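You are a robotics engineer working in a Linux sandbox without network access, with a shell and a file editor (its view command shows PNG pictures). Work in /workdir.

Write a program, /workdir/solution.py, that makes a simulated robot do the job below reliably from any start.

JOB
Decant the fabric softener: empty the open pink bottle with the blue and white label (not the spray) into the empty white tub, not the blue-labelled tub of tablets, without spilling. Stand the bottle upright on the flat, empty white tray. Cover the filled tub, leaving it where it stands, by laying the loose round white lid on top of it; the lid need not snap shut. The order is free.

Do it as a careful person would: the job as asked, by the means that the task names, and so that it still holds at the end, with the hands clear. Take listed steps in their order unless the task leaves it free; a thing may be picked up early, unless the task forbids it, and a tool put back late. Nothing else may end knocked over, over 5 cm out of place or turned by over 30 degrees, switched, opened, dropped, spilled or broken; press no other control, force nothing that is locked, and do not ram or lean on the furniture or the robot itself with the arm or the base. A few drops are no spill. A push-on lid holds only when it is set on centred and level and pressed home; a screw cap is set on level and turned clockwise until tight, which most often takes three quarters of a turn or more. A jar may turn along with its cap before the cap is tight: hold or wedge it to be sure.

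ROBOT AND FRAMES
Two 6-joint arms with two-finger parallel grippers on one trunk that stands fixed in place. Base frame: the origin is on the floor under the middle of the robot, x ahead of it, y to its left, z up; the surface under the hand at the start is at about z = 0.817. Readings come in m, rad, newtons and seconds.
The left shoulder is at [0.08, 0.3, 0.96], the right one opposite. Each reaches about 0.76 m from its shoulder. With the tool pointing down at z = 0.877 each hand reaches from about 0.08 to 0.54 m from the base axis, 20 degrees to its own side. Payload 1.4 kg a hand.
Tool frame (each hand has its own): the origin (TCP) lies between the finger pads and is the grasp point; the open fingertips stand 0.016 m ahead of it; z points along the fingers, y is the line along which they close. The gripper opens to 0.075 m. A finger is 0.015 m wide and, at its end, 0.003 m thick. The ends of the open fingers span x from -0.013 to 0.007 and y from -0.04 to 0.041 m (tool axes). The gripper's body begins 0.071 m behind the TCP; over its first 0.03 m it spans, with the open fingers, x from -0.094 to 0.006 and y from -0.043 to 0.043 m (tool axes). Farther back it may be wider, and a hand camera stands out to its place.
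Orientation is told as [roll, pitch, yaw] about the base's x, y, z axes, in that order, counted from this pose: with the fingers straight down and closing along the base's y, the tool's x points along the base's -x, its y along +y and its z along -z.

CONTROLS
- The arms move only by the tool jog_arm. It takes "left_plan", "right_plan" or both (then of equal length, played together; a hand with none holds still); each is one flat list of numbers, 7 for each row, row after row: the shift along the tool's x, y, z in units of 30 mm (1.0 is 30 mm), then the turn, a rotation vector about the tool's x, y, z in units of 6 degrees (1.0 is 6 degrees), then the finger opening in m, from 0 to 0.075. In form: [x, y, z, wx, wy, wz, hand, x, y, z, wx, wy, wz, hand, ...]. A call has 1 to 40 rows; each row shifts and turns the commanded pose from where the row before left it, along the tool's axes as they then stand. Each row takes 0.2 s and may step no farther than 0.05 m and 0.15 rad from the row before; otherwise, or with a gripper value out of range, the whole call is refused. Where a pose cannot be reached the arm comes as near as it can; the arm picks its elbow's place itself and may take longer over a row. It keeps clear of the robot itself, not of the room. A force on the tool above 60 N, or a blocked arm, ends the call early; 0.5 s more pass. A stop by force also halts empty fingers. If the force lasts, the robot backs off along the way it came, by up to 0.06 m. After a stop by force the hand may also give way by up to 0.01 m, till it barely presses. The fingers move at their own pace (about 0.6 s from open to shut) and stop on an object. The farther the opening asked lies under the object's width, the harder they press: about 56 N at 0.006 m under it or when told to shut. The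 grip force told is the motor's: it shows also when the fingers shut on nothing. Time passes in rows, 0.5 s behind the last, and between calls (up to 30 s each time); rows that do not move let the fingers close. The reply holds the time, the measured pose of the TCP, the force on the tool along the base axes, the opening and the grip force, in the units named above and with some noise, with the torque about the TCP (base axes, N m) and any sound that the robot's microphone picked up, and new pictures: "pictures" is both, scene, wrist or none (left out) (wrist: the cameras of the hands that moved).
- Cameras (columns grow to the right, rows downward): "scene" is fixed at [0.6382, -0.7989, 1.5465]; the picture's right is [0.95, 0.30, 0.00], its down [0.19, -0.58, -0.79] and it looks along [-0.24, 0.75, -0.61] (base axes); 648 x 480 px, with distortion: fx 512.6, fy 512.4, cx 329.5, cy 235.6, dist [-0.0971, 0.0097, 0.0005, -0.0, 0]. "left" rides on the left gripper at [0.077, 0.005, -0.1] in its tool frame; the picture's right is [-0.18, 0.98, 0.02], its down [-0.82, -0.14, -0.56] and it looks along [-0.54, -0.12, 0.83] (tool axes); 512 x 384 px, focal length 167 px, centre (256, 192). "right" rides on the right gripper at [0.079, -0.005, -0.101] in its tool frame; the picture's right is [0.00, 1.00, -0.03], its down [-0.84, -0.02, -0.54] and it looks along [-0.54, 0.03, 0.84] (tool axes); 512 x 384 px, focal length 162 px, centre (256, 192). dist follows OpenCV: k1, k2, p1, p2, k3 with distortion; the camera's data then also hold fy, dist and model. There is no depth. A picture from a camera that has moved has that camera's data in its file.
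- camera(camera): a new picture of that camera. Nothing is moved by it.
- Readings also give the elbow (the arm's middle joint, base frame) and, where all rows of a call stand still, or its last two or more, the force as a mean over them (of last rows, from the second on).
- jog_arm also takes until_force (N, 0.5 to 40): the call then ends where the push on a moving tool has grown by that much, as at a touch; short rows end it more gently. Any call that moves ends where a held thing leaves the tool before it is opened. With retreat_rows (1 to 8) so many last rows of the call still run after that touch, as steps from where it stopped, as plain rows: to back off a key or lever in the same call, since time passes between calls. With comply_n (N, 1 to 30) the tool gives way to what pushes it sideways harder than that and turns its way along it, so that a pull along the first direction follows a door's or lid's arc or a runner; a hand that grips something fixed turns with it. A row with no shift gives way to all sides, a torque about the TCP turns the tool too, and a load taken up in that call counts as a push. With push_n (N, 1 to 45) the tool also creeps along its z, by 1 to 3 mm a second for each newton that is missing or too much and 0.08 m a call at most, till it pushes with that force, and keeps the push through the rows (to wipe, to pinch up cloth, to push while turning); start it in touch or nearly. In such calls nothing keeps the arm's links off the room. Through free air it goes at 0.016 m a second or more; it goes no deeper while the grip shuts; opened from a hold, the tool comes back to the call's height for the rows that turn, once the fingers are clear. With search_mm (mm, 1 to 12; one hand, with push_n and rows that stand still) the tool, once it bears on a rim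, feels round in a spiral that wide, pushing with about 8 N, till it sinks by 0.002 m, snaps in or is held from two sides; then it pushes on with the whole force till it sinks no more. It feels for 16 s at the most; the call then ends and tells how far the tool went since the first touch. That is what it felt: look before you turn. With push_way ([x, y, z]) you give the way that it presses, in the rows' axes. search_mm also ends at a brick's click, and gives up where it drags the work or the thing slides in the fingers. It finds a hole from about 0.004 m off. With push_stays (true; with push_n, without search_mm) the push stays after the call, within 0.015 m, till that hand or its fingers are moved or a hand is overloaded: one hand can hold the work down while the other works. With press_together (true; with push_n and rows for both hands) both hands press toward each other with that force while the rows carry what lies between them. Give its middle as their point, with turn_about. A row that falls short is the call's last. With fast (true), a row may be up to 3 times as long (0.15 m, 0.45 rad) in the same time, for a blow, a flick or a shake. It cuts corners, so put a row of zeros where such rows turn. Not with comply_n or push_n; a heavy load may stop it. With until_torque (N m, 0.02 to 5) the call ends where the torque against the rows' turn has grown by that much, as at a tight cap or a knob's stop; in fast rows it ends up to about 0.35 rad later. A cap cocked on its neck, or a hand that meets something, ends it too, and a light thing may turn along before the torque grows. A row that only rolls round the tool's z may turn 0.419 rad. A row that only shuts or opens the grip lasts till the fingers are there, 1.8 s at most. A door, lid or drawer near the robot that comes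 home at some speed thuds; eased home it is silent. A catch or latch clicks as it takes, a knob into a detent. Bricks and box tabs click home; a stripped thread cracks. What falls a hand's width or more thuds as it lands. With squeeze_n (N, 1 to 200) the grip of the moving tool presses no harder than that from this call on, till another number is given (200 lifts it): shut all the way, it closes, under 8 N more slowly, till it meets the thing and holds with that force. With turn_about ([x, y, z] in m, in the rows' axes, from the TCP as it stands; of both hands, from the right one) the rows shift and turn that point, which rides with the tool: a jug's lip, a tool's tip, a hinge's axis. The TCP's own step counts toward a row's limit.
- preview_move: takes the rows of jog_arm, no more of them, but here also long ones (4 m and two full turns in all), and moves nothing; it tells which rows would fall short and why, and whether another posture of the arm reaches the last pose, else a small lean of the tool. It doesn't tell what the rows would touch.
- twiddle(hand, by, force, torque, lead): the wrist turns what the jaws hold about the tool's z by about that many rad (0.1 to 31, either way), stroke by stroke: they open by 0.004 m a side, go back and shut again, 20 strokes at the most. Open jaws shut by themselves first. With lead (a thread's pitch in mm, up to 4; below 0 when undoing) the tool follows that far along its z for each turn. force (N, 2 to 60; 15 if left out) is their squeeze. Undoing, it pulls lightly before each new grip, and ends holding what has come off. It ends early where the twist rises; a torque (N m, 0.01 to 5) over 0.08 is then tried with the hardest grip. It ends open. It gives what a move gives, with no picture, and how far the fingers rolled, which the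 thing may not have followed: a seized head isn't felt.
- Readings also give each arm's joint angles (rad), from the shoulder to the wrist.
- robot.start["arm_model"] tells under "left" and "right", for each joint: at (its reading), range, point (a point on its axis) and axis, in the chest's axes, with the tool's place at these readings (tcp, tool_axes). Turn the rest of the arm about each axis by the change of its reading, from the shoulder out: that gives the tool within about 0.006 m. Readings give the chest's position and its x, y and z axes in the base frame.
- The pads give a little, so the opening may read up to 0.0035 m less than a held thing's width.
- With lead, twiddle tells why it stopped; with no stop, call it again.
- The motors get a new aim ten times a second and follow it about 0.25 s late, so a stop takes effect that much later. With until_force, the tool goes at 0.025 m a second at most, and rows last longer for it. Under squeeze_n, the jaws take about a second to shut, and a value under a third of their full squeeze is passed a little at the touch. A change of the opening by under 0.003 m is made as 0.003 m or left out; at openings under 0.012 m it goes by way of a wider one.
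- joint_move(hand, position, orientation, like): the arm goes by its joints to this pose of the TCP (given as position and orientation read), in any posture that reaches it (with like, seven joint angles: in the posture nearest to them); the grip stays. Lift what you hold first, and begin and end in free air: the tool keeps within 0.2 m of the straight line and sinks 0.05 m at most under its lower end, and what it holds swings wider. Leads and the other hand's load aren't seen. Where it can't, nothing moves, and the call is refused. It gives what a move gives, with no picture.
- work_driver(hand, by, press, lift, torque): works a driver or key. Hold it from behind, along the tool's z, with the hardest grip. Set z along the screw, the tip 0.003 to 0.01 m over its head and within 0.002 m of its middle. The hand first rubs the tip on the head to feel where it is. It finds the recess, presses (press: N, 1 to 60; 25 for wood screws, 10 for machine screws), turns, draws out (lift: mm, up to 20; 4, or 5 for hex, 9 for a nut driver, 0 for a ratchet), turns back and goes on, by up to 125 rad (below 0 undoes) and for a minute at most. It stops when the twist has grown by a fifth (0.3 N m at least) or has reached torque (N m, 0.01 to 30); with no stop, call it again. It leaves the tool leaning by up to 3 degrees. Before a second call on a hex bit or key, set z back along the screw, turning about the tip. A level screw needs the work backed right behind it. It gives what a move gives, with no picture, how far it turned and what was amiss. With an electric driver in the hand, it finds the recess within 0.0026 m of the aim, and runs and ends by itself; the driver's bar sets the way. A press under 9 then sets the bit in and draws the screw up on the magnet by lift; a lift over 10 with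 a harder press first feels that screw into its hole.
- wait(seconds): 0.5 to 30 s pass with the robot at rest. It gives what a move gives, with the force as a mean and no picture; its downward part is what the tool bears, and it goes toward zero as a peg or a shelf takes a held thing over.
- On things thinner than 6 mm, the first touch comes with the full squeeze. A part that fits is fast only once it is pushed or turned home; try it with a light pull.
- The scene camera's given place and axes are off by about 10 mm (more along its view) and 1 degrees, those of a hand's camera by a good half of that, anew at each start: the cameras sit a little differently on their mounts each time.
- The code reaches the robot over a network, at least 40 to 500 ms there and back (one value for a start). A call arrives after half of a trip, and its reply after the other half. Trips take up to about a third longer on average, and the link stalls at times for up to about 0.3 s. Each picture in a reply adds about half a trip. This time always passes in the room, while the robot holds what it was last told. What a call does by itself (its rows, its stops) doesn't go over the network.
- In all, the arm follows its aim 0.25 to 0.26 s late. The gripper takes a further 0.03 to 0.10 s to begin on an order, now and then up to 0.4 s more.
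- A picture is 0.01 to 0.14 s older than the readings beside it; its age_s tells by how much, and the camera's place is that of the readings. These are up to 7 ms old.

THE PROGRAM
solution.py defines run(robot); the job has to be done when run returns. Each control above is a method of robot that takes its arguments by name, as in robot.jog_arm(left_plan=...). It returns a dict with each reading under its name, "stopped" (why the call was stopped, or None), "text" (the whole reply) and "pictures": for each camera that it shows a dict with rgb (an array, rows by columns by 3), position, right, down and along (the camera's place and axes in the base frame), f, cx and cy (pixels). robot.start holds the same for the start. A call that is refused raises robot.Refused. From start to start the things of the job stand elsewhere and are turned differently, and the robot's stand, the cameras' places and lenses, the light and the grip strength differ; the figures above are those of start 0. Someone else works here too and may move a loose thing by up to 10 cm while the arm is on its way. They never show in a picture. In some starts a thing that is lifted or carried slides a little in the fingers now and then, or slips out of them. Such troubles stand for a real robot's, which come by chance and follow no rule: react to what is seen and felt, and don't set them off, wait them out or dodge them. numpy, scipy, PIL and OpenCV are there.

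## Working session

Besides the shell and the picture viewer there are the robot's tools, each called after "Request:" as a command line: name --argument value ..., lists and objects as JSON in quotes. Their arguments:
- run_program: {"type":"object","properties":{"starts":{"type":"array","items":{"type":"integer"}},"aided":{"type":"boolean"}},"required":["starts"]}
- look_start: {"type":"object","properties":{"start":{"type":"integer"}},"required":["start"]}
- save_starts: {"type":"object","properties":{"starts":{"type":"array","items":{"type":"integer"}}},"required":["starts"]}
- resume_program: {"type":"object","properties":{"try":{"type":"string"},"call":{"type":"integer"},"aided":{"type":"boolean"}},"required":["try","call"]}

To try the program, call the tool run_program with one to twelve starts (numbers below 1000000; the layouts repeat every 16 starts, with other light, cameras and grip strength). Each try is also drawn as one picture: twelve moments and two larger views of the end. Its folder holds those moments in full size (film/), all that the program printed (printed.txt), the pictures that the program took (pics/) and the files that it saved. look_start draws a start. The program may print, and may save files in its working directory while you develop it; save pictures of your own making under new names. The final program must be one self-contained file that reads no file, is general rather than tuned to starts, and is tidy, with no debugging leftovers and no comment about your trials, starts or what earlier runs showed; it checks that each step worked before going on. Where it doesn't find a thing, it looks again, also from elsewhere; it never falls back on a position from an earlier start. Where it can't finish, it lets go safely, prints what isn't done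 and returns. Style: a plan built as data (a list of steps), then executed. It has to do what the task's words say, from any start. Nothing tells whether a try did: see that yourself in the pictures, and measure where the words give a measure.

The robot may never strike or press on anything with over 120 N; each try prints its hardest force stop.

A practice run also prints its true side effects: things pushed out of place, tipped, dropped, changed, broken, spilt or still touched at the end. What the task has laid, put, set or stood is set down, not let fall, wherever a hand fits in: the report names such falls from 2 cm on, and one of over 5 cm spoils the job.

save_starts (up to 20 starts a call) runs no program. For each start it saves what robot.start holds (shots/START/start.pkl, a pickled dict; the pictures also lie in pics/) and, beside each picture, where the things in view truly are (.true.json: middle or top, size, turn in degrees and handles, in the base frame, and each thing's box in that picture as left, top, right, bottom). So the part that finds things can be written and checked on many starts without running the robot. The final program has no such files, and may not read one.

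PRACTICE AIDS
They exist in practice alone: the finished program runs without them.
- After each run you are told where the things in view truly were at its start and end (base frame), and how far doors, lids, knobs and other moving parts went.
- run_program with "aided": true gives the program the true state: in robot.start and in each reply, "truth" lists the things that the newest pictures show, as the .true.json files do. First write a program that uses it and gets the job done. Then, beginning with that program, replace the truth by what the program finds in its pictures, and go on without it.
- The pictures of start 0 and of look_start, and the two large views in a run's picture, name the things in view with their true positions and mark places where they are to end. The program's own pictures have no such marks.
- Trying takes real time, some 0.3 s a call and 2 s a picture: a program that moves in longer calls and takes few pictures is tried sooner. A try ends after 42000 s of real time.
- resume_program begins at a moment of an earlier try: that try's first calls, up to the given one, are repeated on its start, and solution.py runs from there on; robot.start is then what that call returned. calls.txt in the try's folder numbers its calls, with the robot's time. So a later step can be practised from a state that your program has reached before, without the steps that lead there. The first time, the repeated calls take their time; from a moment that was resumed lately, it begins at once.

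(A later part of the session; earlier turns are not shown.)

```bash
cd /workdir && cat src/d_view.py src/e_find.py src/f_belief.py
```

```text
# ---------------------------------------------------------------- pictures

class View:
    """One picture, with the best known pose of its camera (x right, y down, z along the view)."""

    def __init__(self, picture, arm=None):
        self.arm, self.joints = arm, arm and arm.joints()
        self.rgb = np.ascontiguousarray(picture["rgb"], np.uint8)
        self.image = cv2.GaussianBlur(self.rgb.astype(np.float32), (0, 0), 0.6)
        self.focal = np.array([picture["f"], picture.get("fy", picture["f"])])
        self.centre = np.array([picture["cx"], picture["cy"]]) - 0.5
        self.lens = np.array(picture.get("dist", np.zeros(5)), float)
        u, _, v = np.linalg.svd(np.column_stack([picture["right"], picture["down"], picture["along"]]))
        self.pose = Pose(picture["position"], u @ v)
        self.cover = np.full(self.rgb.shape[:2], np.inf, np.float32)

    def project(self, points):
        local = (points - self.pose.place) @ self.pose.axes
        depth = np.maximum(local[..., 2], 1e-3)
        x, y = local[..., 0] / depth, local[..., 1] / depth
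        if self.lens.any():
            k1, k2, p1, p2, k3 = self.lens
            r = np.minimum(x * x + y * y, 1.5)
            grow = 1 + r * (k1 + r * (k2 + r * k3))
            x, y = (x * grow + 2 * p1 * x * y + p2 * (r + 2 * x * x),
                    y * grow + 2 * p2 * x * y + p1 * (r + 2 * y * y))
        return np.clip(np.stack([x, y], -1) * self.focal + self.centre, -1e4, 1e4)

    def rays(self, pixels):
        flat = ((np.asarray(pixels, float) - self.centre) / self.focal).reshape(-1, 1, 2)
        flat = cv2.undistortPoints(flat, np.eye(3), self.lens).reshape(-1, 2)
        return unit(np.column_stack([flat, np.ones(len(flat))]))

    def sample(self, pixels):
        return cv2.remap(self.image, pixels.astype(np.float32), None, cv2.INTER_CUBIC,
                         borderMode=cv2.BORDER_REPLICATE)

    def covered(self, clouds):
        """A map of the distance behind which convex bodies hide the view."""
        cover = self.cover.copy()
        for cloud in clouds:
            ahead = cloud[(cloud - self.pose.place) @ self.pose.axes[:, 2] > 0.01]
            if len(ahead) > 3:
                mask = np.zeros(cover.shape, np.uint8)
                cv2.fillConvexPoly(mask, cv2.convexHull(np.round(self.project(ahead)).astype(np.int32)), 1)
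                mask = cv2.dilate(mask, np.ones((5, 5), np.uint8)) > 0
                cover[mask] = np.minimum(cover[mask], np.linalg.norm(cloud.mean(0) - self.pose.place))
        return cover

    def shows(self, points, cover=None):
        cover = self.cover if cover is None else cover
        pixels = np.round(self.project(points)).astype(int)
        within = np.clip(pixels, 3, np.array(cover.shape[::-1]) - 4)
        free = np.linalg.norm(points - self.pose.place, axis=-1) < cover[within[..., 1], within[..., 0]]
        return free & (within == pixels).all(-1)

    def room_axes(self, guess, span):
        """The camera's axes in the room's square frame, from straight lines, and how unsure they are."""
        grey = (255 * (cv2.cvtColor(self.rgb, cv2.COLOR_RGB2GRAY) / 255.0) ** 0.7).astype(np.uint8)
        lines = cv2.createLineSegmentDetector(cv2.LSD_REFINE_STD, 0.8, 0.6, 1.2).detect(grey)[0]
        lines = np.zeros((0, 4)) if lines is None else lines.reshape(-1, 4)
        length = np.hypot(*(lines[:, :2] - lines[:, 2:]).T)
        column, row = np.clip((lines[:, :2] + lines[:, 2:]) / 2, 0, np.array(grey.shape[::-1]) - 1).astype(int).T
        keep = (length > 14) & np.isinf(self.cover[row, column])
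        if keep.sum() < 12:
            return guess, span
        a, b, length = self.rays(lines[keep, :2]), self.rays(lines[keep, 2:]), length[keep]
        normal, middle = unit(np.cross(a, b)).T, unit(a + b).T

        def lean(axes):
            return np.sqrt(np.maximum(1 - (axes @ middle) ** 2, 0.02))

        ticks = np.arange(-span, span + 1e-6, 1.5 * DEG)
        grid = np.array(list(product(ticks, repeat=3)))
        tried = turn(grid) @ guess
        votes = np.exp(-0.5 * ((np.abs(tried @ normal) / lean(tried)).min(1) / 0.022) ** 2) @ np.minimum(length, 100)
        axes = tried[np.argmax(votes * np.exp(-0.1 * dot(grid, grid) / span ** 2))]
        noise, each = 0.003 + 0.25 / length, np.arange(len(length))
        for slack in (0.02, 0.012, 0.008, 0.004, 0.002, 0, 0, 0):
            turned, scale = axes @ normal, lean(axes)
            way = np.abs(turned / scale).argmin(0)
            miss = (turned / scale)[way, each]
            slope = np.cross(turned.T, np.eye(3)[way]) / scale[way, each, None]
            weight = np.maximum(1 - (miss / (3 * (noise + slack))) ** 2, 0) ** 2 / noise ** 2
            sure = slope.T @ (slope * weight[:, None]) + np.eye(3) / span ** 2
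            axes = turn(-np.linalg.solve(sure, slope.T @ (weight * miss))) @ axes
        return axes, np.linalg.eigvalsh(sure)[0] ** -0.5

    def profiles(self, outline, pose, reach, cover):
        """Edge strength across an outline: its points, pixels, normals, weights, offsets and strengths."""
        points = pose.apply(outline.points)
        seen = self.shows(points, cover)
        if seen.sum() < 4:
            return None
        points, change = points[seen], outline.change[seen]
        pixels = self.project(points)
        along = self.project(points + outline.along[seen] @ pose.axes.T) - pixels
        across = self.project(points + 1e-4 * outline.across[seen] @ pose.axes.T) - pixels
        normal = unit(along[:, ::-1] * [1, -1])
        normal *= np.where(dot(normal, across) < 0, -1, 1)[:, None]
        offsets = np.arange(-reach - 1.5, reach + 1.6, 0.5)
        line = pixels[:, None] + offsets[:, None] * normal[:, None]
        colour = sum(self.sample(line + k * unit(along)[:, None]) for k in (-1, 0, 1)) / 3
        step = (colour[:, 3:] - colour[:, :-3]) / (colour.mean((1, 2), keepdims=True) + 20)
        light = step.mean(-1)
        loose = np.sqrt(light ** 2 + 2 * ((step - light[..., None]) ** 2).sum(-1))
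        strength = np.where(change.any(1)[:, None], np.maximum(dot(step, change[:, None]), 0), loose)
        weight = np.minimum(np.linalg.norm(along, axis=1) / 3, 1)
        return Profiles(outline.points[seen], pixels, normal, weight, (offsets[3:] + offsets[:-3]) / 2, strength)


Profiles = namedtuple("Profiles", "points pixels normal weight offsets strength")
Fit = namedtuple("Fit", "pose sure support shown")


def clarity(strength):
    return strength ** 2 / (strength ** 2 + 0.04 ** 2)


def nearest_edges(found, reach):
    """For each profile, the offset of the likeliest edge and how clear that edge is."""
    left, middle, right = found.strength[:, :-2], found.strength[:, 1:-1], found.strength[:, 2:]
    offsets = found.offsets[1:-1]
    appeal = middle / (middle + 0.15) * np.exp(-(offsets / reach) ** 2) * ((middle >= left) & (middle > right))
    each, best = np.arange(len(middle)), appeal.argmax(1)
    a, b, c = left[each, best], middle[each, best], right[each, best]
    fine = np.clip(0.25 * (c - a) / np.maximum(2 * b - a - c, 1e-9), -0.25, 0.25)
    return offsets[best] + fine, clarity(b) * (appeal[each, best] > 0)


def nudged(pose, change):
    return Pose(pose.place + change[:3], turn(change[3:]) @ pose.axes)


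def slopes(view, found, pose):
    """How many pixels each outline point moves along its normal for a change of the pose."""
    moved = [view.project(nudged(pose, 1e-5 * way).apply(found.points)) for way in np.eye(6)]
    return np.column_stack([dot(m - found.pixels, found.normal) / 1e-5 for m in moved])


def fit_outline(view, cover, outline_from, start, spread, search=0):
    """Fit a thing's pose to the edges in a view.

    The columns of spread are the changes of pose (shift, turn) of one standard deviation.  With
    search, that many poses round the start are scored first and the best of them are refined.
    """
    def measure(pose, reach):
        outline = outline_from((view.pose.place - pose.place) @ pose.axes)
        found = view.profiles(outline, pose, reach, cover)
        return (found, slopes(view, found, pose), len(found.points) / len(outline.points)) if found else (None, None, 0)

    def refine(state):
        for reach in np.array([3, 3, 2, 1, 1]) + np.round(3 * blur) / 2:
            found, slope, shown = measure(nudged(start, spread @ state), reach)
            if not found:
                return Fit(start, np.zeros((6, 6)), 0.0, 0.0), 0.0
            offset, clear = nearest_edges(found, reach)
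            lever, change = slope @ spread, np.zeros(len(state))
            for width in reach * np.array([1.2, 0.8, 0.6, 0.6]):
                weight = found.weight * clear / (1 + ((offset - lever @ change) / width) ** 2) ** 2 / blur ** 2
                change = np.linalg.solve(lever.T @ (lever * weight[:, None]) + np.eye(len(state)),
                                         lever.T @ (weight * offset) - state)
            state = state + change
        support = np.average(clear * np.exp(-0.5 * ((offset - lever @ change) / blur) ** 2), weights=found.weight)
        fit = Fit(nudged(start, spread @ state), slope.T @ (slope * weight[:, None]), support, shown)
        return fit, support * np.exp(-0.01 * state @ state)

    blur = np.hypot(0.8, MM * view.focal[0] / max(np.linalg.norm(start.place - view.pose.place), 0.1))
    seeds, (found, slope, _) = [np.zeros(spread.shape[1])], measure(start, 30)
    if search and found:
        tried = np.random.default_rng(0).normal(0, 1.2, (search, spread.shape[1]))
        soft = cv2.GaussianBlur(found.strength / (found.strength + 0.1), (7, 1), 1.5)
        moves = tried @ (slope @ spread).T
        index = np.clip(np.round((moves - found.offsets[0]) * 2).astype(int), 0, len(found.offsets) - 1)
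        score = soft[np.arange(len(soft)), index] @ found.weight
        for _ in range(3):
            best = np.argmax(score)
            seeds.append(tried[best])
            score[((moves - moves[best]) ** 2).mean(1) < 4] = -1
    return max((refine(seed) for seed in seeds), key=lambda result: result[1])[0]


def spread_of(shift, swing=(0, 0, 0), axes=None):
    """Independent deviations along and about the given axes, as fit_outline takes them."""
    axes = np.eye(3) if axes is None else axes
    full = np.kron(np.eye(2), axes) * np.concatenate([np.broadcast_to(shift, 3), np.broadcast_to(swing, 3)])
    return full[:, np.abs(full).sum(0) > 0]


# ---------------------------------------------------------------- searching the counter

CELL = 0.003
PLAN_GRID = np.moveaxis(np.mgrid[0.30:0.93:CELL, -0.66:0.66:CELL, 0:1], 0, -1)[:, :, 0]
EDGE_DEPTHS, EDGE_THICKNESSES = np.arange(0.33, 0.66, MM), np.arange(0.04, 0.075, 0.002)[:, None]


def plan_colours(view, points, cover):
    """Logarithms of the colours at a grid of points, and where they can be seen."""
    return np.log(np.maximum(view.sample(view.project(points)), 0) + 10), view.shows(points, cover)


def counter_colour(view, cover, level):
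    colours, seen = plan_colours(view, PLAN_GRID[60:130:4, ::6] + level * UP, cover)
    return np.median(colours[seen] if seen.sum() > 50 else np.log(view.image + 10).reshape(-1, 3), 0)


def colour_match(view, cover, points, colour, level):
    """How well a colour matches at a grid of points, judged against the counter, and where they can be seen."""
    colours, seen = plan_colours(view, points, cover)
    return np.clip(((colours - counter_colour(view, cover, level)) @ np.transpose(colour)).min(-1), 0, 1), seen


def tint_scores(view, cover, thing, feet, combine=np.min):
    """How well the colours agree with the thing standing at each of a grid of places, and how much of it shows."""
    scores, shown = [], []
    for toward in heading(bearing(view.pose.place - feet) + np.reshape([-0.4, 0.4], (2, 1, 1))):
        zones = [colour_match(view, cover, feet + height * UP + toward * np.interp(height, thing.heights, thing.radii),
                              colour, feet[0, 0, 2]) for height, colour in thing.tints]
        shown.append(np.mean([seen for _, seen in zones], 0) ** 3)
        scores.append(combine([np.where(seen, match, 1) for match, seen in zones], 0) * shown[-1])
    return np.mean(scores, 0), np.mean(shown, 0)


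def rim_scores(view, cover, thing, level):
    """For each yaw, how well the edges agree with the thing's rim over each place, and how much of it shows."""
    colours, seen = plan_colours(view, PLAN_GRID + (level + thing.height) * UP, cover)
    down, across = (cv2.Scharr(colours.mean(-1), -1, *way) / 16 * seen for way in ((0, 1), (1, 0)))
    power = down ** 2 + across ** 2
    busy = cv2.blur(power / (power + 0.1 ** 2), (23, 23))
    power += 0.03 ** 2
    outline, reach = thing.outline(10 * UP), int(thing.radius / CELL) + 5
    top = outline.points[:, 2] > thing.height - 0.0015

    def gather(field, cells, weights):
        kernel = np.zeros((2 * reach + 1,) * 2, np.float32)
        np.add.at(kernel, tuple(cells.T), weights / len(cells))
        return cv2.filter2D(field, -1, cv2.GaussianBlur(kernel, (3, 3), 0.6), borderType=cv2.BORDER_CONSTANT)

    for yaw in thing.yaws:
        cells = np.round((outline.points[top] @ turn(-yaw * UP))[:, :2] / CELL).astype(int) + reach
        angle = 2 * (bearing(outline.across[top]) + yaw)
        if yaw == 0:
            shown = gather(seen.astype(np.float32), cells, 1.0)
        yield (gather((down ** 2 - across ** 2) / power, cells, np.cos(angle))
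               + gather(2 * down * across / power, cells, np.sin(angle)) - 0.5 * busy), shown


def likely_poses(looks, thing, level, allowed, count=4):
    """The allowed poses on the counter at which the (view, cover) pairs together look most like the thing."""
    slack = cv2.getStructuringElement(cv2.MORPH_ELLIPSE, (9, 9))
    total, weight = np.zeros((2, len(thing.yaws)) + PLAN_GRID.shape[:2])
    for view, cover in looks:
        clues = list(enumerate(rim_scores(view, cover, thing, level))) if thing is not BOTTLE else []
        if thing.tints:
            clues.append((0, 0.7 * np.array(tint_scores(view, cover, thing, PLAN_GRID + level * UP))))
        for k, (scores, shown) in clues:
            total[k] += cv2.GaussianBlur(cv2.dilate(scores, slack), (0, 0), 2)
            weight[k] += shown
    merit = np.where(allowed, total / (weight + 0.3), -1)
    for _ in range(count):
        k, row, column = np.unravel_index(np.argmax(merit), merit.shape)
        yield Pose(PLAN_GRID[row, column] + level * UP, turn(thing.yaws[k] * UP))
        merit[:, max(row - 8, 0):row + 9, max(column - 8, 0):column + 9] = -1


def edge_votes(view, room, level):
    """For each thickness and depth, how well a view agrees with the counter's front edge lying there.

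    Its upper corner shows as a line, and so does the lower one from in front; behind it, all is of one colour.
    """
    grid = np.stack(np.meshgrid(EDGE_DEPTHS, np.arange(-0.5, 0.5, 0.01), level, indexing="ij"), -1)[:, :, 0]
    colours, seen = plan_colours(view, grid @ room.T, None)

    def along_edge(values, shown):
        return np.array([np.median(row[part]) if part.sum() > 15 else 0 for row, part in zip(values, shown)])

    strength = np.sqrt(along_edge(np.abs(colours[3:] - colours[:-3]).mean(-1), seen[3:] & seen[:-3]))
    ahead, _, above = (view.pose.place - level * UP) @ room
    lower = EDGE_DEPTHS - np.maximum(EDGE_DEPTHS - ahead, 0) * EDGE_THICKNESSES / (above + EDGE_THICKNESSES)
    lines = sum(np.interp(depths, EDGE_DEPTHS[3:] - 1.5 * MM, strength) for depths in (EDGE_DEPTHS, lower))
    unlike = along_edge(np.abs(colours - counter_colour(view, None, level)).max(-1), seen)
    strange = np.cumsum(np.clip(unlike - 0.3, 0, 0.3)[::-1])[::-1]
    return (lines - 0.15 * strange) * (1 if view.arm else 0.3)


# ---------------------------------------------------------------- measured quantities

class Belief:
    """A Kalman filter over named blocks of numbers."""

    def __init__(self):
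        self.state, self.doubt, self.slots = np.zeros(0), np.zeros((0, 0)), {}

    def __getitem__(self, name):
        return self.state[self.slots[name]]

    def renew(self, name, spread, value=0.0, keep=0.0):
        """Start a block afresh; keep is the share of its old value that carries over."""
        if name not in self.slots:
            self.slots[name] = len(self.state) + np.arange(len(spread))
            self.state, self.doubt = np.pad(self.state, (0, len(spread))), np.pad(self.doubt, (0, len(spread)))
        slot = self.slots[name]
        self.state[slot] = keep * self.state[slot] + (1 - keep) * np.asarray(value)
        self.doubt[slot] *= keep
        self.doubt[:, slot] *= keep
        self.doubt[slot, slot] += (1 - keep ** 2) * np.square(spread)

    def learn(self, miss, noise, gate=30.0):
        """Take in that miss() is zero up to noise, unless that is too unlikely; tell whether it was taken."""
        state, residue, columns = self.state, miss(), []
        for way in np.eye(len(state)):
            self.state = state + 1e-6 * way
            columns.append((miss() - residue) / 1e-6)
        self.state, slope = state, np.column_stack(columns)
        weight = np.linalg.inv(slope @ self.doubt @ slope.T + noise)
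        if residue @ weight @ residue > gate:
            return False
        gain = self.doubt @ slope.T @ weight
        self.state = state - gain @ residue
        self.doubt -= gain @ slope @ self.doubt
        self.doubt = (self.doubt + self.doubt.T) / 2
        return True
```

```bash
cd /workdir && cat src/g_motion.py src/h_bench.py
```

```text
# ---------------------------------------------------------------- moving an arm

JOINT_STIFFNESS = np.array([80.0, 80.0, 80.0, 22.0, 14.0, 10.0])
JOINT_FRICTION = DEG * np.array([0.2, 0.45, 0.45, 0.3, 0.2, 0.15])
HAND_SLACK = [1.5 * MM] * 3 + [0.4 * DEG] * 3


class Arm:
    """One arm.  Poses given to it and taken from it are true ones, with the errors of its readings taken out."""

    def __init__(self, robot, name, belief, readings):
        self.robot, self.name, self.belief, self.readings = robot, name, belief, readings
        self.side = 1 if name == "left" else -1
        self.command, self.asked, self.calibrated = self.read_pose(), WIDE_OPEN, False
        self.mount = self.read_pose().inverse() @ View(robot.start["pictures"][name]).pose
        self.held, self.first_hold, self.taken_from, self.weight = None, None, None, 0.0
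        self.home_lever = self.levers(self.joints())[:3]
        belief.renew((name, "joints"), DEG * np.array([0.8, 0.6, 0.6, 2.5, 2.5, 2.5]))
        belief.renew((name, "shift"), [2.5 * MM] * 3)
        belief.renew((name, "slack"), HAND_SLACK)

    def read(self, quantity):
        return np.array(self.readings[f"{self.name}_{quantity}"], float)

    def read_pose(self):
        return Pose(self.read("position"), Rotation.from_euler("xyz", self.read("orientation")).as_matrix() * [-1, 1, -1])

    def joints(self):
        return solve_joints(self.side, self.read_pose())

    def levers(self, joints):
        """Shift and turn of the tool for a unit turn of each joint."""
        here, moved = (arm_chain(self.side, q)[1] for q in (joints, joints + 1e-5 * np.eye(6)))
        return np.hstack([moved.place - here.place, turn_vector(moved.axes @ here.axes.T)]).T / 1e-5

    def errors(self):
        bias, slack = self.belief[self.name, "joints"], self.belief[self.name, "slack"]
        return bias, self.belief[self.name, "shift"] + slack[:3] - self.home_lever @ bias, turn(slack[3:])

    def tool(self, joints=None):
        bias, shift, twist = self.errors()
        pose = arm_chain(self.side, (self.joints() if joints is None else joints) + bias)[1]
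        return Pose(pose.place + shift, pose.axes @ twist)

    def joints_for(self, pose):
        bias, shift, twist = self.errors()
        return solve_joints(self.side, Pose(pose.place - shift, pose.axes @ twist.T)) - bias

    def hold(self):
        """The held thing's pose in the tool's frame."""
        return self.first_hold @ nudged(Pose([0, 0, 0]), self.belief[self.name, "hold"])

    def room(self, pose):
        return joint_room(self.joints_for(pose))

    def azimuth(self, place):
        return bearing(place - arm_root(self.side))

    def distance(self, points):
        """About how far points lie from the hand and the forearm."""
        _, elbow, _, bend, wrist = arm_chain(self.side, self.joints())[0]
        balls = (self.tool().apply([-0.09 * UP])[0], 0.11), (wrist, 0.05), (bend, 0.06), ((elbow + bend) / 2, 0.07)
        return np.min([np.linalg.norm(points - middle, axis=-1) - radius for middle, radius in balls], 0)

    def sag(self, joints):
        """How far each joint gives under one newton at the tool."""
        return -self.levers(joints)[2] / JOINT_STIFFNESS

    def lag(self):
        return solve_joints(self.side, self.command) - self.joints()

    def felt_weight(self):
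        """The load on the hand, from how far the joints have given; it falls as something bears the hand."""
        pattern = self.sag(self.joints()) / JOINT_FRICTION
        return float(-pattern @ (self.lag() / JOINT_FRICTION) / (pattern @ pattern))

    def follow(self, path, step=0.03, swing=0.12):
        """Go through joint postures, leading the joints by what load and friction take; step and swing are per row."""
        path = np.vstack([self.joints(), path])
        tools = arm_chain(self.side, path)[1]
        turns = np.linalg.norm(turn_vector(tools.axes[1:] @ np.swapaxes(tools.axes[:-1], 1, 2)), axis=1)
        shifts = np.linalg.norm(np.diff(tools.place, axis=0), axis=1)
        clock = np.append(0, np.cumsum(np.maximum(shifts / step, turns / swing) + 1e-9))
        ticks = np.linspace(0, 1, int(1.5 * clock[-1]) + 2)
        ticks = clock[-1] * (ticks - 0.5 * np.sin(2 * np.pi * ticks) / (2 * np.pi))
        postures = np.column_stack([np.interp(ticks, clock, column) for column in path.T])
        rest = self.lag() + self.weight * self.sag(path[0])
        lead = np.clip(rest, -JOINT_FRICTION, JOINT_FRICTION)
        rest, commands = rest - lead, []
        for before, posture in zip(postures, postures[1:]):
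            lead = np.clip(lead + 2 * (posture - before), -JOINT_FRICTION, JOINT_FRICTION)
            rest = rest * np.exp(-np.abs(posture - before).max() / 0.15)
            commands.append(np.clip(posture + lead + rest - self.weight * self.sag(posture),
                                    JOINT_LOW + [0.01, 0.01, -0.12, 0.01, 0.0, 0.01], JOINT_HIGH - 0.01))
        self.send(arm_chain(self.side, commands + commands[-1:])[1])

    def send(self, poses, **options):
        """Command these poses, one row each where a row can be so long."""
        ends = [self.command]
        for pose in poses:
            ends += ends[-1].line_to(pose, 0.048, 0.145)
        for first in range(0, len(ends) - 1, 40):
            part = ends[first:first + 41]
            moves = [a.inverse() @ b for a, b in zip(part, part[1:])]
            rows = [[*move.place / 0.03, *turn_vector(move.axes) / (6 * DEG), self.asked] for move in moves]
            before = self.joints()
            reply = self.robot.jog_arm(**{f"{self.name}_plan": np.ravel(rows).tolist()}, **options)
            self.readings.update(reply)
            self.belief.renew((self.name, "slack"), HAND_SLACK, keep=0.98 * np.exp(-np.abs(self.joints() - before).max()))
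            self.command = part[-1]
            if reply["stopped"] or "out of reach" in reply["text"]:
                self.command = self.read_pose()
                raise Setback(f"the {self.name} arm stopped short ({reply['stopped'] or 'out of reach'})")

    def move(self, pose, step=0.02, swing=0.1):
        """Go straight to a pose."""
        path = self.joints_for(self.tool().line_to(pose))
        if joint_room(path).min() < min(joint_room(self.joints()), 0) - 0.06:
            raise Setback(f"the {self.name} hand cannot go straight to where it has to")
        self.follow(path, step, swing)

    def settle(self, pose, within=2 * MM, tries=4, point=(0, 0, 0)):
        """Correct the hand till a point that rides with it is where the pose puts it; return what is left."""
        for attempt in range(tries + 1):
            here = self.tool()
            miss = np.linalg.norm(here.apply([point]) - pose.apply([point]))
            if attempt == tries or max(miss, 0.1 * np.linalg.norm(turn_vector(here.axes.T @ pose.axes))) < within:
                return miss
            self.follow(self.joints_for(pose), 0.008, 0.04)

    def bear(self, weight):
        """Where the hand rests on something, let it carry this weight; below zero it presses down."""
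        joints, self.weight = self.joints(), weight
        self.send(self.command.line_to(arm_chain(self.side, joints - weight * self.sag(joints))[1]))

    def fingers(self, opening, **options):
        self.asked = opening
        self.send([self.command] * 3, **options)
        return float(self.read("opening"))


# ---------------------------------------------------------------- what stands where

class Bench:
    """The counter, the things on it and the cameras that watch them."""

    def __init__(self, robot):
        self.robot, self.belief, self.readings = robot, Belief(), dict(robot.start)
        self.arms = self.left, self.right = [Arm(robot, name, self.belief, self.readings) for name in ("left", "right")]
        self.standing, self.edge, self.edge_votes = {}, None, 0.0
        self.drained, self.bottle_weights = False, []
        self.scene = View(robot.start["pictures"]["scene"]).pose
        self.belief.renew("level", [0.012], 0.817)
        self.belief.renew("room", [10 * DEG])
        self.belief.renew("scene", [0.012] * 3 + [1.0 * DEG] * 3)
        for thing in THINGS:
            self.belief.renew((thing, "size"), [0.012])
        self.level_view(self.view(robot.start["pictures"]["scene"]), 15 * DEG)

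    @property
    def level(self):
        return self.belief["level"][0]

    @property
    def room(self):
        """Axes of the room: x into the counter, y along its front edge."""
        return turn(self.belief["room"] * UP)

    def inset(self, points):
        """How far points lie in from the counter's front edge."""
        return (points - self.edge) @ self.room[:, 0]

    def holder(self, thing):
        return next((arm for arm in self.arms if arm.held is thing), None)

    def knows(self, thing):
        return thing in self.standing or self.holder(thing) is not None

    def other(self, arm):
        return self.right if arm is self.left else self.left

    def nearer_arm(self, thing):
        return self.left if self.place(thing)[1] > 0 else self.right

    def pose(self, thing):
        arm = self.holder(thing)
        if arm:
            return arm.tool() @ arm.hold()
        return self.standing[thing].shifted(np.append(self.belief[thing], self.level))

    def stand(self, thing, pose, doubt):
        """Count a thing as standing in this pose."""
        self.standing[thing] = Pose((pose.place[2] - self.level) * UP, pose.axes)
        self.belief.renew(thing, [doubt] * 2, pose.place[:2])

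    def place(self, thing):
        return self.pose(thing).place

    def size(self, thing):
        return 1 + self.belief[thing, "size"][0]

    def distance(self, thing, points):
        pose = self.pose(thing)
        return thing.distance((points - pose.place) @ pose.axes)

    def clearance(self, points, ignore=(), arm=None):
        """How far each cloud of points keeps from the counter, from what stands on it and from an arm with its load."""
        distances = [outside(-self.inset(points), points[..., 2] - self.level)]
        distances += [self.distance(thing, points) for thing in self.standing if thing not in ignore]
        if arm:
            distances += [arm.distance(points)] + ([self.distance(arm.held, points)] if arm.held else [])
        return np.min(distances, axis=(0, -1))

    def wait(self, seconds):
        self.readings.update(self.robot.wait(seconds=seconds))

    # -------- pictures

    def camera(self, view):
        return view.arm.tool(view.joints) @ view.arm.mount if view.arm else nudged(self.scene, self.belief["scene"])

    def view(self, picture, arm=None):
        view = View(picture, arm)
        view.pose, clouds = self.camera(view), []
        for other in self.arms:
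            hand = [other.tool().apply(part) for part in hand_parts(other.read("opening"))]
            clouds += hand[:4] if other is arm else hand + arm_parts(other.side, other.joints())
        view.cover = view.covered(clouds)
        return view

    def level_view(self, view, span):
        """Learn from the room's straight lines how the view's camera is turned."""
        axes, unsure = view.room_axes(self.room.T @ view.pose.axes, span)
        if unsure < 0.5 * DEG:
            self.belief.learn(lambda: turn_vector(self.room @ axes @ self.camera(view).axes.T),
                              np.eye(3) * (0.12 * DEG + 2 * unsure) ** 2)
        view.pose = self.camera(view)
        return view

    def picture(self, arm=None):
        name = arm.name if arm else "scene"
        return self.robot.camera(camera=name)["pictures"][name]

    def look(self, arm=None, span=3 * DEG):
        """A new view from an arm's camera, or from the fixed one."""
        view = self.view(self.picture(arm), arm)
        return self.level_view(view, span) if arm else view

    def look_all(self):
        """New views from all three cameras, first from that of a hand that holds something."""
        return [self.look(arm) for arm in (*sorted(self.arms, key=lambda arm: not arm.held), None)]

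    def calibrate(self, arm, pictures):
        """Find how a camera sits on its hand from the open fingers in its pictures."""
        view = View({**pictures[0], "rgb": np.mean([picture["rgb"] for picture in pictures], 0)})
        view.pose, outline = arm.mount, finger_outline(arm.read("opening"))
        fit = fit_outline(view, None, lambda eye: outline, Pose([0, 0, 0]), spread_of(0.0055, 0.6 * DEG), 20000)
        if fit.support > 0.8:
            arm.mount = fit.pose.inverse() @ arm.mount
        return fit.support > 0.8

    def look_for(self, thing, view, others=THINGS):
        """The view, brought up to date, with what may hide the thing in it."""
        view.pose = self.camera(view)
        foot = self.place(thing)[2] if self.knows(thing) else self.level
        clouds = [self.pose(other).apply(other.cloud) for other in others if other is not thing and self.knows(other)]
        return view, view.covered([cloud for cloud in clouds if cloud[:, 2].max() > foot + 0.02])

    # -------- finding things

    def sightings(self, thing, looks, guess, spread, combine):
        """The thing's outline fitted in each view that shows the guessed place, and how convincing they are together."""
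        found, total, weight = [], 0.0, 0.1
        for view, cover in looks:
            if view.shows(guess.apply(thing.cloud), cover).mean() < 0.25:
                continue
            fit = fit_outline(view, cover, thing.outline, guess,
                              spread_of(spread, (0, 0, 3 * DEG * (thing is TRAY))), 1500)
            merit = fit.support
            if thing.tints:
                score, shown = np.ravel(tint_scores(view, cover, thing, fit.pose.place[None, None], combine))
                merit *= 1 - 0.4 * max(shown - 1.5 * score, 0)
            if fit.shown > 0.35:
                total, weight = total + fit.shown ** 2 * merit, weight + fit.shown ** 2
                found += [(view, fit)] if merit > 0.45 else []
        return total / weight, found

    def note(self, thing, view, fit):
        """Take in one sighting; tell whether it agrees with what is believed."""
        count = 6 if self.holder(thing) else 3
        least = [0.7 * MM + 0.002 * np.linalg.norm(fit.pose.place - view.pose.place)] * 3 + [0.4 * DEG] * 3
        noise = np.linalg.inv(fit.sure[:count, :count] + np.eye(count)) + np.diag(least[:count]) ** 2

        def miss():
            local = self.camera(view).inverse() @ self.pose(thing)
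            pose = view.pose @ Pose(local.place / self.size(thing), local.axes)
            return np.append(pose.place - fit.pose.place, np.cross(fit.pose.axes[:, 2], pose.axes[:, 2]))[:count]

        return self.belief.learn(miss, noise, 14 + 2 * count)

    def check_hold(self, arm, views):
        """Measure anew how a thing lies in the hand, by the views that agree best; tell whether it is seen there."""
        thing, found = arm.held, []
        for view in views:
            pose, look = self.pose(thing), self.look_for(thing, view)
            spread = spread_of(*np.split(thing.play, 2), pose.axes)
            fits = [fit_outline(*look, thing.outline, pose @ Pose(slide), scale * spread, count)
                    for slide, scale, count in [(0 * UP, 1, 500), (0 * UP, 3, 8000),
                                                *((slide, 2, 3000) for slide in thing.slides)]]
            fit = max(fits, key=lambda fit: (fit.support + 0.06 * (fit is fits[0])) * min(fit.shown + 0.5, 1))
            found += [(view, fit)] if fit.shown > 0.33 and fit.support > 0.45 else []
        if not found:
            return False
        arm.first_hold, outcomes = arm.hold(), []
        before = self.belief.state, self.belief.doubt
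        for first, scale in product(range(len(found)), (1, 8)):
            self.belief.state, self.belief.doubt = map(np.copy, before)
            self.belief.renew((arm.name, "hold"), scale * thing.play)
            agreed = sum(fit.support for view, fit in found[first:] + found[:first] if self.note(thing, view, fit))
            outcomes.append((agreed - 0.01 * (scale + first), self.belief.state, self.belief.doubt))
        _, self.belief.state, self.belief.doubt = max(outcomes, key=lambda outcome: outcome[0])
        return True

    def free_places(self, thing):
        """Where on the plan a thing can stand: on the counter, in reach and clear of the others."""
        reach = np.min([np.linalg.norm((PLAN_GRID - arm_root(side))[..., :2], axis=-1) for side in (-1, 1)], 0)
        free = (reach < 0.84) & (True if self.edge is None else self.inset(PLAN_GRID) > 0)
        for other in set(self.standing) - {thing, TRAY}:
            free &= np.linalg.norm((PLAN_GRID - self.place(other))[..., :2], axis=-1) > other.radius + 0.025
        return free

    def locate(self, thing, views, spread=0.005):
        """Look for a thing where it was, round there and then all over the counter; tell whether it was found."""
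        looks, free = [self.look_for(thing, view) for view in views], self.free_places(thing)
        known = [self.pose(thing)] if thing in self.standing else []
        near = [free & (np.linalg.norm((PLAN_GRID - pose.place)[..., :2], axis=-1) < 0.13) for pose in known]
        merit, found = self.sightings(thing, looks, known[0], 0.003, np.mean) if known else (0, [])
        base = known and known[0]
        for allowed in (*near, free):
            for guess in (*known, *likely_poses(looks, thing, self.level, allowed, 4 if allowed is free else 2)):
                rival = self.sightings(thing, looks, guess, (spread + 0.003, spread + 0.003, spread), np.min)
                if rival[0] > max(merit + 0.05, 0.55):
                    (merit, found), base = rival, guess
            if merit > 0.55:
                break
        if merit < 0.42 or not found:
            return False
        found.sort(key=lambda sighting: -np.linalg.det(sighting[1].sure[:2, :2]))
        best = found[0][1].pose
        if not known or abs(base.place[2] - known[0].place[2]) > 0.01 or not self.note(thing, *found[0]):
            self.stand(thing, Pose([*best.place[:2], base.place[2]]), 0.05)
            self.note(thing, *found[0])
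        self.standing[thing].axes = best.axes
        for sighting in found[1:]:
            self.note(thing, *sighting)
        return True

    def lean(self, thing, view):
        """The level part of a thing's own up, as a view shows it."""
        spread = spread_of(0.003, (4 * DEG, 4 * DEG, 0))
        fit = fit_outline(*self.look_for(thing, view), thing.outline, self.pose(thing), spread, 3000)
        return fit.pose.axes[:, 2] * [1, 1, 0]

    def pink_in_tub(self, view):
        """The share of the tub's mouth through which a view shows the softener."""
        mouth = heading(np.arange(24) * np.pi / 12) * np.linspace(0.01, 0.05, 5)[:, None, None] + TUB.height * UP
        match, seen = colour_match(*self.look_for(TUB, view, [BOTTLE]), mouth + self.place(TUB), PINK, self.level)
        return np.mean(seen & (match > 0.4))

    def find_edge(self, views):
        """Find the counter's front edge: roughly from all views so far, and finely from these."""
        for view in views:
            view.pose = self.camera(view)
        votes = sum(edge_votes(view, self.room, self.level) for view in views)
        self.edge_votes = self.edge_votes + votes
        near = np.abs(EDGE_DEPTHS - EDGE_DEPTHS[self.edge_votes.max(0).argmax()]) < 0.008
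        self.edge = self.room[:, 0] * EDGE_DEPTHS[near][votes.max(0)[near].argmax()]
```

```bash
cd /workdir && cat src/i_moves.py src/j_bottle.py
```

```text
# ---------------------------------------------------------------- getting about

CARRY_HEIGHT, STAND_OFF = 0.065, 0.075
DETOURS = sorted(product((0.0, 0.04, 0.07, 0.1, 0.15, 0.22), (0.0, 0.05, 0.11), (0.0, 0.05, 0.11)),
                 key=lambda detour: np.dot(detour, (1, 3, 3)))


def bulk(arm):
    """Points on the hand and on what it holds, in the tool's frame."""
    hand = skin(hand_parts(max(arm.asked, arm.read("opening"))))
    return np.vstack([hand, arm.hold().apply(arm.held.cloud)]) if arm.held else hand


def options(*choices):
    """Every combination of the choices, one array for each."""
    return box(*choices).T


def choose(bench, arm, poses, cost, points, ignore=(), least=0.006, beside=None):
    """The index and the cost of the best row of poses that is all in reach and free, or None."""
    room = arm.room(poses).min(1)
    rows = np.flatnonzero(room > 0.02)
    cost = cost[rows] + 100 * np.maximum(0.16 - room[rows], 0) ** 2
    rows, cost = (values[np.argsort(cost)[:300]] for values in (rows, cost))
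    free = bench.clearance(poses[rows].apply(points), ignore, beside).min(1)
    cost = np.where(free > least, cost + 100 * np.maximum(least + 0.015 - free, 0), np.inf)
    return (rows[cost.argmin()], cost.min()) if np.isfinite(cost).any() else None


def routes(arm, start, goal):
    """The direct way, then ever longer ones that rise and draw in toward the shoulder."""
    yield start, goal
    high = max(start.place[2], goal.place[2])
    for rise, *pulls in DETOURS:
        yield start, *(end.shifted((high + rise - end.place[2]) * UP - pull * heading(arm.azimuth(end.place)))
                       for end, pull in zip((start, goal), pulls)), goal


def travel(bench, arm, goal):
    """Take the hand to a pose through free air."""
    start, points, other = arm.tool(), bulk(arm), bench.other(arm)
    at_ends = min(bench.clearance(end.apply(points), (), other) for end in (start, goal))
    for wanted in (min(0.03, at_ends - 0.003), min(0.012, at_ends - 0.006)):
        for route, straight in product(routes(arm, start, goal), (False, True)):
            path = np.vstack([arm.joints_for(a.line_to(b)) if straight else
                              np.linspace(arm.joints_for(a), arm.joints_for(b), 30) for a, b in zip(route, route[1:])])
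            tools = arm.tool(path)
            upright = arm.held is not BOTTLE or (tools @ arm.hold()).tilt().max() < bench.pose(BOTTLE).tilt() + 8 * DEG
            in_reach = joint_room(path).min() > min(joint_room(arm.joints()), 0) - 0.02
            if upright and in_reach and bench.clearance(tools.apply(points), (), other).min() > wanted:
                return arm.follow(path, *((0.025, 0.1) if arm.held else (0.045, 0.14)))
    raise Setback(f"the {arm.name} hand has no free way")


def backed_off(pose, distance=STAND_OFF):
    return pose.shifted(-distance * heading(bearing(pose.axes[..., 2])) + 0.2 * distance * UP)


def rest_pose(arm):
    return Pose([0.30, 0.38 * arm.side, 1.05], tool_axes(-15 * DEG * arm.side, 58 * DEG))


def survey_poses(arm):
    """Poses high over the counter's edge, from which the hand's camera overlooks it."""
    return [Pose([x, y * arm.side, z], tool_axes(azimuth * DEG * arm.side, pitch * DEG)) for x, y, z, azimuth, pitch in
            ((0.45, 0.20, 1.075, -14, 63), (0.47, 0.36, 1.08, -5, 58), (0.50, 0.17, 1.09, -16, 52))]


def rest(bench, arm):
    if np.linalg.norm(arm.tool().place - rest_pose(arm).place) > 0.02:
        travel(bench, arm, rest_pose(arm))


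def look_over(bench, arm, place, short, height):
    """Bring an empty hand about so far short of a place and so high over the counter, and look."""
    back, rise, pitch = options(np.arange(0, 0.25, 0.02), np.arange(0, 0.16, 0.03), np.arange(40, 76, 5) * DEG)
    way, arm.asked = arm.azimuth(place), WIDE_OPEN
    places = np.append(place[:2], bench.level) - np.outer(short + back, heading(way)) + np.outer(height + rise, UP)
    poses = Pose(places, tool_axes(way, pitch))
    best = choose(bench, arm, poses[:, None], 20 * (back + rise) + np.abs(pitch - 65 * DEG), bulk(arm),
                  least=0.025, beside=bench.other(arm))
    travel(bench, arm, poses[best[0]] if best else rest_pose(arm))
    return bench.look(arm)


def confirm(bench, thing, views, within=np.inf):
    """See the thing again, and make sure that it is within so far of where it was taken to be."""
    before = bench.place(thing)
    if not bench.locate(thing, views):
        raise Setback(f"the {thing.name} is not where it was")
    if gap(before, bench.place(thing)) > within:
        raise Setback(f"the {thing.name} has been moved")


def grasp(bench, arm, thing, squeeze):
    """Shut the fingers on a thing that stands between them."""
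    pose = bench.pose(thing)
    arm.fingers(0.0, squeeze_n=squeeze)
    arm.held, arm.first_hold, arm.taken_from = thing, arm.tool().inverse() @ pose, pose.place
    bench.belief.renew((arm.name, "hold"), thing.play)
    del bench.standing[thing]
    feel_grip(bench, arm)


def let_go(bench, arm, height=0.0):
    """Count the held thing as standing under the hand, so high over the counter."""
    bench.stand(arm.held, Pose([*bench.place(arm.held)[:2], bench.level + height]), 0.004)
    arm.held, arm.weight = None, 0.0


def feel_grip(bench, arm):
    thing = arm.held
    if arm.read("opening") < 0.002:
        let_go(bench, arm)
        raise Setback(f"the {thing.name} is not in the fingers")


def holds_well(arm):
    """Whether the fingers lie where they have a safe hold: well over the lid's edge, or on the bottle's body."""
    tcp = arm.hold().inverse().place
    if arm.held is LID:
        return gap(tcp, UP) < LID.radius + 0.009
    return tcp[2] < 0.106 and gap(tcp, UP) < 0.016 and arm.read("opening") > 0.057


def see_grip(bench, arm, views):
    feel_grip(bench, arm)
    if not (bench.check_hold(arm, views) and holds_well(arm)):
        raise Setback(f"the {arm.held.name} has slid in the fingers")


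# ---------------------------------------------------------------- steps: looking round

def prepare_cameras(bench):
    """Raise both hands and learn how their cameras sit and point."""
    for arm in bench.arms:
        pictures = [bench.robot.start["pictures"][arm.name]]
        for pose in survey_poses(arm):
            if arm.calibrated:
                break
            for goal in (pose, rest_pose(arm)):
                arm.move(goal, 0.045, 0.14)
                pictures.append(bench.picture(arm))
            arm.calibrated = any(bench.calibrate(arm, some) for some in (pictures, pictures[-2:], pictures[-3:-1]))
        bench.look(arm, 10 * DEG)


def cameras_ready(bench):
    return all(arm.calibrated for arm in bench.arms)


def survey(bench):
    """Find everything that is not in a hand, looking from further places while something is missing."""
    missing = [thing for thing in THINGS if not bench.holder(thing)]
    for poses in zip(*map(survey_poses, bench.arms)):
        views = [bench.look()]
        for arm, pose in zip(bench.arms, poses):
            if bench.edge is None:
                arm.move(pose, 0.045, 0.14)
            elif not arm.held and bench.clearance(pose.apply(bulk(arm)), (), bench.other(arm)) > 0.02:
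                travel(bench, arm, pose)
            views.append(bench.look(arm))
        if bench.edge is None:
            bench.find_edge(views)
        missing = [thing for thing in missing if not bench.locate(thing, views, 0.005 if bench.standing else 0.01)]
        if not any(arm.held for arm in bench.arms):
            bench.find_edge(views)
        if not missing:
            return


def all_found(bench):
    return all(map(bench.knows, THINGS))


# ---------------------------------------------------------------- steps: the bottle

BOTTLE_SQUEEZE = 32
FULL_TILT, LEAST_TILT = 130 * DEG, 121 * DEG


def pouring_poses(tub, way, spin, tilt):
    """The bottle's poses as it tips toward a heading, with its lip kept low over the tub."""
    way, spin, tilt = (value[..., None] for value in np.broadcast_arrays(way, spin, tilt))
    ahead = heading(way[..., 0])
    lean = turn(np.cross(UP, ahead) * tilt)
    above = np.interp(tilt / DEG, [0, 45, 60, 75, 90, 130], [0.165, 0.112, 0.078, 0.05, 0.038, 0.04])
    short = np.interp(tilt / DEG, [0, 45, 95, 130], [0.11, 0.02, 0.02, 0.008])
    lip = tub + (TUB.height + above) * UP - short * ahead
    return Pose(lip, lean) @ Pose(-BOTTLE.radii[-1] * ahead - BOTTLE.height * UP, turn((way + spin) * UP))


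def plan_pour(bench, arm, hold, tilt):
    """The cost, heading and spin of the easiest way to tip the bottle that far over the tub, or None."""
    tub = bench.place(TUB)
    way, spin = options(np.arange(-120, -39, 5) * DEG * arm.side + arm.azimuth(tub),
                        np.arange(10, 91, 5) * DEG * arm.side - bearing(hold.axes[2]))
    tilts = np.append(np.array([0, 45, 70, 90, 108]) * DEG, tilt)
    poses = pouring_poses(tub, way[:, None], spin[:, None], tilts) @ hold.inverse()
    best = choose(bench, arm, poses, -arm.room(poses).min(1), skin(hand_parts(2 * BOTTLE.radius)), [BOTTLE])
    return best and (best[1], way[best[0]], spin[best[0]])


def plan_grasp(bench, arm, foot, to_pour):
    """The cost and the pose of the best grasp round the body of a bottle that stands there, or None."""
    plans = []
    for pitch, height in ((14, 0.097), (19, 0.086), (24, 0.08), (30, 0.085), (38, 0.085)):
        swerve = np.arange(-60, 61, 6) * DEG
        poses = Pose(np.tile(foot + height * UP, (len(swerve), 1)), tool_axes(arm.azimuth(foot) + swerve, pitch * DEG))
        best = choose(bench, arm, stack(poses, backed_off(poses), poses.shifted(CARRY_HEIGHT * UP)),
                      np.abs(swerve) + abs(pitch - 20) / 30, skin(hand_parts(WIDE_OPEN)), [BOTTLE])
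        if best:
            pose = poses[best[0]]
            pour_plan = plan_pour(bench, arm, pose.inverse() @ Pose(foot), LEAST_TILT + 3 * DEG) if to_pour else [0]
            plans += [(best[1] + pour_plan[0], pose)] if pour_plan else []
    return min(plans, key=lambda plan: plan[0], default=None)


def pick_bottle(bench, arm, to_pour):
    """Take the bottle round its body and lift it."""
    rest(bench, bench.other(arm))
    foot = bench.place(BOTTLE)
    plan = plan_grasp(bench, arm, foot, to_pour)
    if not plan:
        raise Setback(f"the {arm.name} hand cannot get round the bottle")
    arm.asked = WIDE_OPEN
    travel(bench, arm, backed_off(plan[1]))
    for distance in (0.045, 0.0):
        confirm(bench, BOTTLE, [bench.look(arm)], 0.015)
        pose = backed_off(plan[1].shifted(bench.place(BOTTLE) - foot), distance - 0.002)
        arm.move(pose, 0.012)
        arm.settle(pose)
    confirm(bench, BOTTLE, [bench.look(arm)], 0.008)
    grasp(bench, arm, BOTTLE, BOTTLE_SQUEEZE)
    for rise in (0.02, 0.04, CARRY_HEIGHT):
        arm.move(pose.shifted(rise * UP), 0.012)
        weigh(arm)
        see_grip(bench, arm, [bench.look(arm)])
    arm.settle(pose.shifted(CARRY_HEIGHT * UP), 0.006)
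    see_grip(bench, arm, [bench.look(arm)])


def weigh(arm, trust=1.0):
    arm.weight += trust * (np.clip(arm.felt_weight(), 0, 8) - arm.weight)


def upright_poses(arm, feet, ways):
    """Tool poses, pointing these ways, that hold the bottle upright on these places."""
    return Pose(feet, turn(np.multiply.outer(ways - bearing(arm.hold().axes[2]), UP))) @ arm.hold().inverse()


def plan_standing(bench, arm, feet, cost):
    """The best of these places to stand the held bottle on and the tool's heading there, or None."""
    index, swerve = options(range(len(feet)), np.arange(-48, 49, 12) * DEG)
    index = index.astype(int)
    ways = arm.azimuth(feet[index]) + swerve
    poses = upright_poses(arm, feet[index], ways)
    best = choose(bench, arm, stack(poses, backed_off(poses), poses.shifted(CARRY_HEIGHT * UP)),
                  cost[index] + np.abs(swerve), skin(hand_parts(WIDE_OPEN)), least=0.002)
    return best and (feet[index[best[0]]], ways[best[0]])


def set_bottle_down(bench, arm, foot, way):
    """Lower the bottle till it bears on what is under it, let go and draw the hand back."""
    for height in (0.025, 0.012):
        feel_grip(bench, arm)
        seen = bench.check_hold(arm, [bench.look(arm)])
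        if seen and bench.place(BOTTLE)[2] > foot[2] + height - 0.005:
            arm.move(upright_poses(arm, foot + height * UP, way), 0.015)
            arm.settle(upright_poses(arm, foot + height * UP, way), 0.003, 2)
    pose, stalls = upright_poses(arm, foot, way) if seen else arm.tool(), 0
    for _ in range(30):
        before = arm.tool().place[2]
        arm.move(Pose(np.append(pose.place[:2], before - 0.005), pose.axes), 0.005)
        stalls = stalls + 1 if arm.tool().place[2] > before - 0.002 else 0
        if stalls > (0 if seen and before < pose.place[2] + 0.005 else 3):
            break
    if bench.check_hold(arm, [bench.look(arm)]) and bench.place(BOTTLE)[2] > foot[2] + 0.009:
        arm.move(arm.tool().shifted(0.04 * UP))
        raise Setback("the bottle has met something before it stood")
    arm.bear(0.0)
    let_go(bench, arm, foot[2] - bench.level)
    arm.fingers(WIDE_OPEN)
    arm.move(backed_off(arm.tool()), 0.012)


def park_bottle(bench, arm, next_arm, to_pour):
    """Stand the bottle on a free part of the counter from which the next arm can take it."""
    inset, along = options(np.arange(0.06, 0.17, 0.025), np.arange(-0.45, 0.46, 0.025))
    feet = bench.edge + np.column_stack([inset, along, 0 * inset]) @ bench.room.T + bench.level * UP
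    free = np.min([bench.distance(thing, feet) for thing in bench.standing], 0)
    best_y = bench.place(BOTTLE)[1] if next_arm is arm else 0.0
    cost = 5 * np.abs(feet[:, 1] - best_y) + 8 * inset + 40 * np.maximum(0.1 - free, 0)
    good = [k for k in np.argsort(cost)[:16] if free[k] > 0.05 and plan_grasp(bench, next_arm, feet[k], to_pour)]
    plan = good and plan_standing(bench, arm, feet[good], cost[good])
    if not plan:
        raise Setback("there is no free place to stand the bottle")
    rest(bench, bench.other(arm))
    travel(bench, arm, upright_poses(arm, plan[0] + CARRY_HEIGHT * UP, plan[1]))
    set_bottle_down(bench, arm, *plan)


def take_bottle(bench):
    """Get the bottle into the hand that can best pour from it."""
    if not bench.holder(BOTTLE):
        plans = [(plan[0] + (arm is bench.right), arm) for arm in bench.arms
                 if (plan := plan_grasp(bench, arm, bench.place(BOTTLE), True))]
        if plans:
            return pick_bottle(bench, min(plans, key=lambda plan: plan[0])[1], True)
        pick_bottle(bench, bench.nearer_arm(BOTTLE), False)
    if not ready_to_pour(bench):
        park_bottle(bench, bench.holder(BOTTLE), bench.nearer_arm(TUB), True)
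        pick_bottle(bench, bench.nearer_arm(TUB), True)


def ready_to_pour(bench):
    arm = bench.holder(BOTTLE)
    return bool(arm and holds_well(arm) and plan_pour(bench, arm, arm.hold(), LEAST_TILT))


def pour(bench):
    """Tip the bottle over the tub a little at a time, let it drain and right it again."""
    arm = bench.holder(BOTTLE)
    plans = [(plan[0] - 10 * tilt, tilt, *plan[1:]) for tilt in np.linspace(LEAST_TILT, FULL_TILT, 4)
             if (plan := plan_pour(bench, arm, arm.hold(), tilt))]
    _, most, way, spin = min(plans)
    tub, reached = bench.place(TUB), 0.0

    def tools(tilt):
        return pouring_poses(tub, way, spin, tilt) @ arm.hold().inverse()

    rest(bench, bench.other(arm))
    travel(bench, arm, tools(0.0))
    try:
        for count, tilt in enumerate(np.append([0, 25 * DEG], np.linspace(45 * DEG, most, 22))):
            if arm.room(tools(tilt)) < -0.02:
                raise Setback("the hand cannot tip the bottle further as it now holds it")
            tilts = np.linspace(reached, tilt, int((tilt - reached) / 0.08) + 2)[1:]
            arm.follow(arm.joints_for(tools(tilts)), 0.02, 0.06)
            reached = tilt
            see_grip(bench, arm, [bench.look(arm)])
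            weigh(arm, 0.6)
            bench.bottle_weights.append(arm.weight)
            if count % 3 == 2 or count == 0:
                confirm(bench, TUB, [bench.look(bench.other(arm)), bench.look()], 0.012)
            arm.settle(tools(tilt), 0.005, 2, arm.hold().apply([BOTTLE.height * UP])[0])
        bench.wait(4)
        bench.drained = bench.pose(BOTTLE).tilt() > LEAST_TILT - 3 * DEG
    finally:
        if arm.held:
            arm.follow(arm.joints_for(tools(np.linspace(reached, 0, 30))), 0.025, 0.1)


def bottle_emptied(bench):
    """The bottle has hung mouth down over the tub, and it has grown lighter or the tub shows the softener."""
    if not bench.drained:
        return False
    lighter = np.mean(bench.bottle_weights[:8]) - np.mean(bench.bottle_weights[-3:])
    return lighter > 1.0 or max(map(bench.pink_in_tub, bench.look_all())) > 0.03


def tray_places(bench):
    """Places on the tray's floor for the bottle's foot, and a cost that favours the middle."""
    x, y = options(*(np.linspace(-1, 1, 5) * (half - BOTTLE.radius - 0.02) for half in TRAY.half))
    return bench.pose(TRAY).apply(np.column_stack([x, y, 0 * x + TRAY.floor])), 40 * np.hypot(x, y)


def stand_bottle(bench):
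    """Stand the bottle on the tray, passing it to the other hand if the tray is out of this one's reach."""
    arm, nearer = bench.holder(BOTTLE), bench.nearer_arm(TRAY)
    if arm and not plan_standing(bench, arm, *tray_places(bench)):
        park_bottle(bench, arm, nearer, False)
    if not bench.holder(BOTTLE):
        pick_bottle(bench, nearer, False)
    arm = bench.holder(BOTTLE)
    plan = plan_standing(bench, arm, *tray_places(bench))
    if not plan:
        raise Setback("the tray is out of reach")
    tray, (foot, way) = bench.place(TRAY), plan
    rest(bench, bench.other(arm))
    travel(bench, arm, upright_poses(arm, foot + CARRY_HEIGHT * UP, way))
    views = bench.look_all()
    bench.check_hold(arm, views)
    confirm(bench, TRAY, views, 0.015)
    set_bottle_down(bench, arm, foot + bench.place(TRAY) - tray, way)


def bottle_on_tray(bench):
    if bench.holder(BOTTLE):
        return False
    views = bench.look_all()
    bench.locate(TRAY, views)
    if not bench.locate(BOTTLE, views):
        return False
    return bench.distance(TRAY, bench.place(BOTTLE) - UP) < -BOTTLE.radius
```

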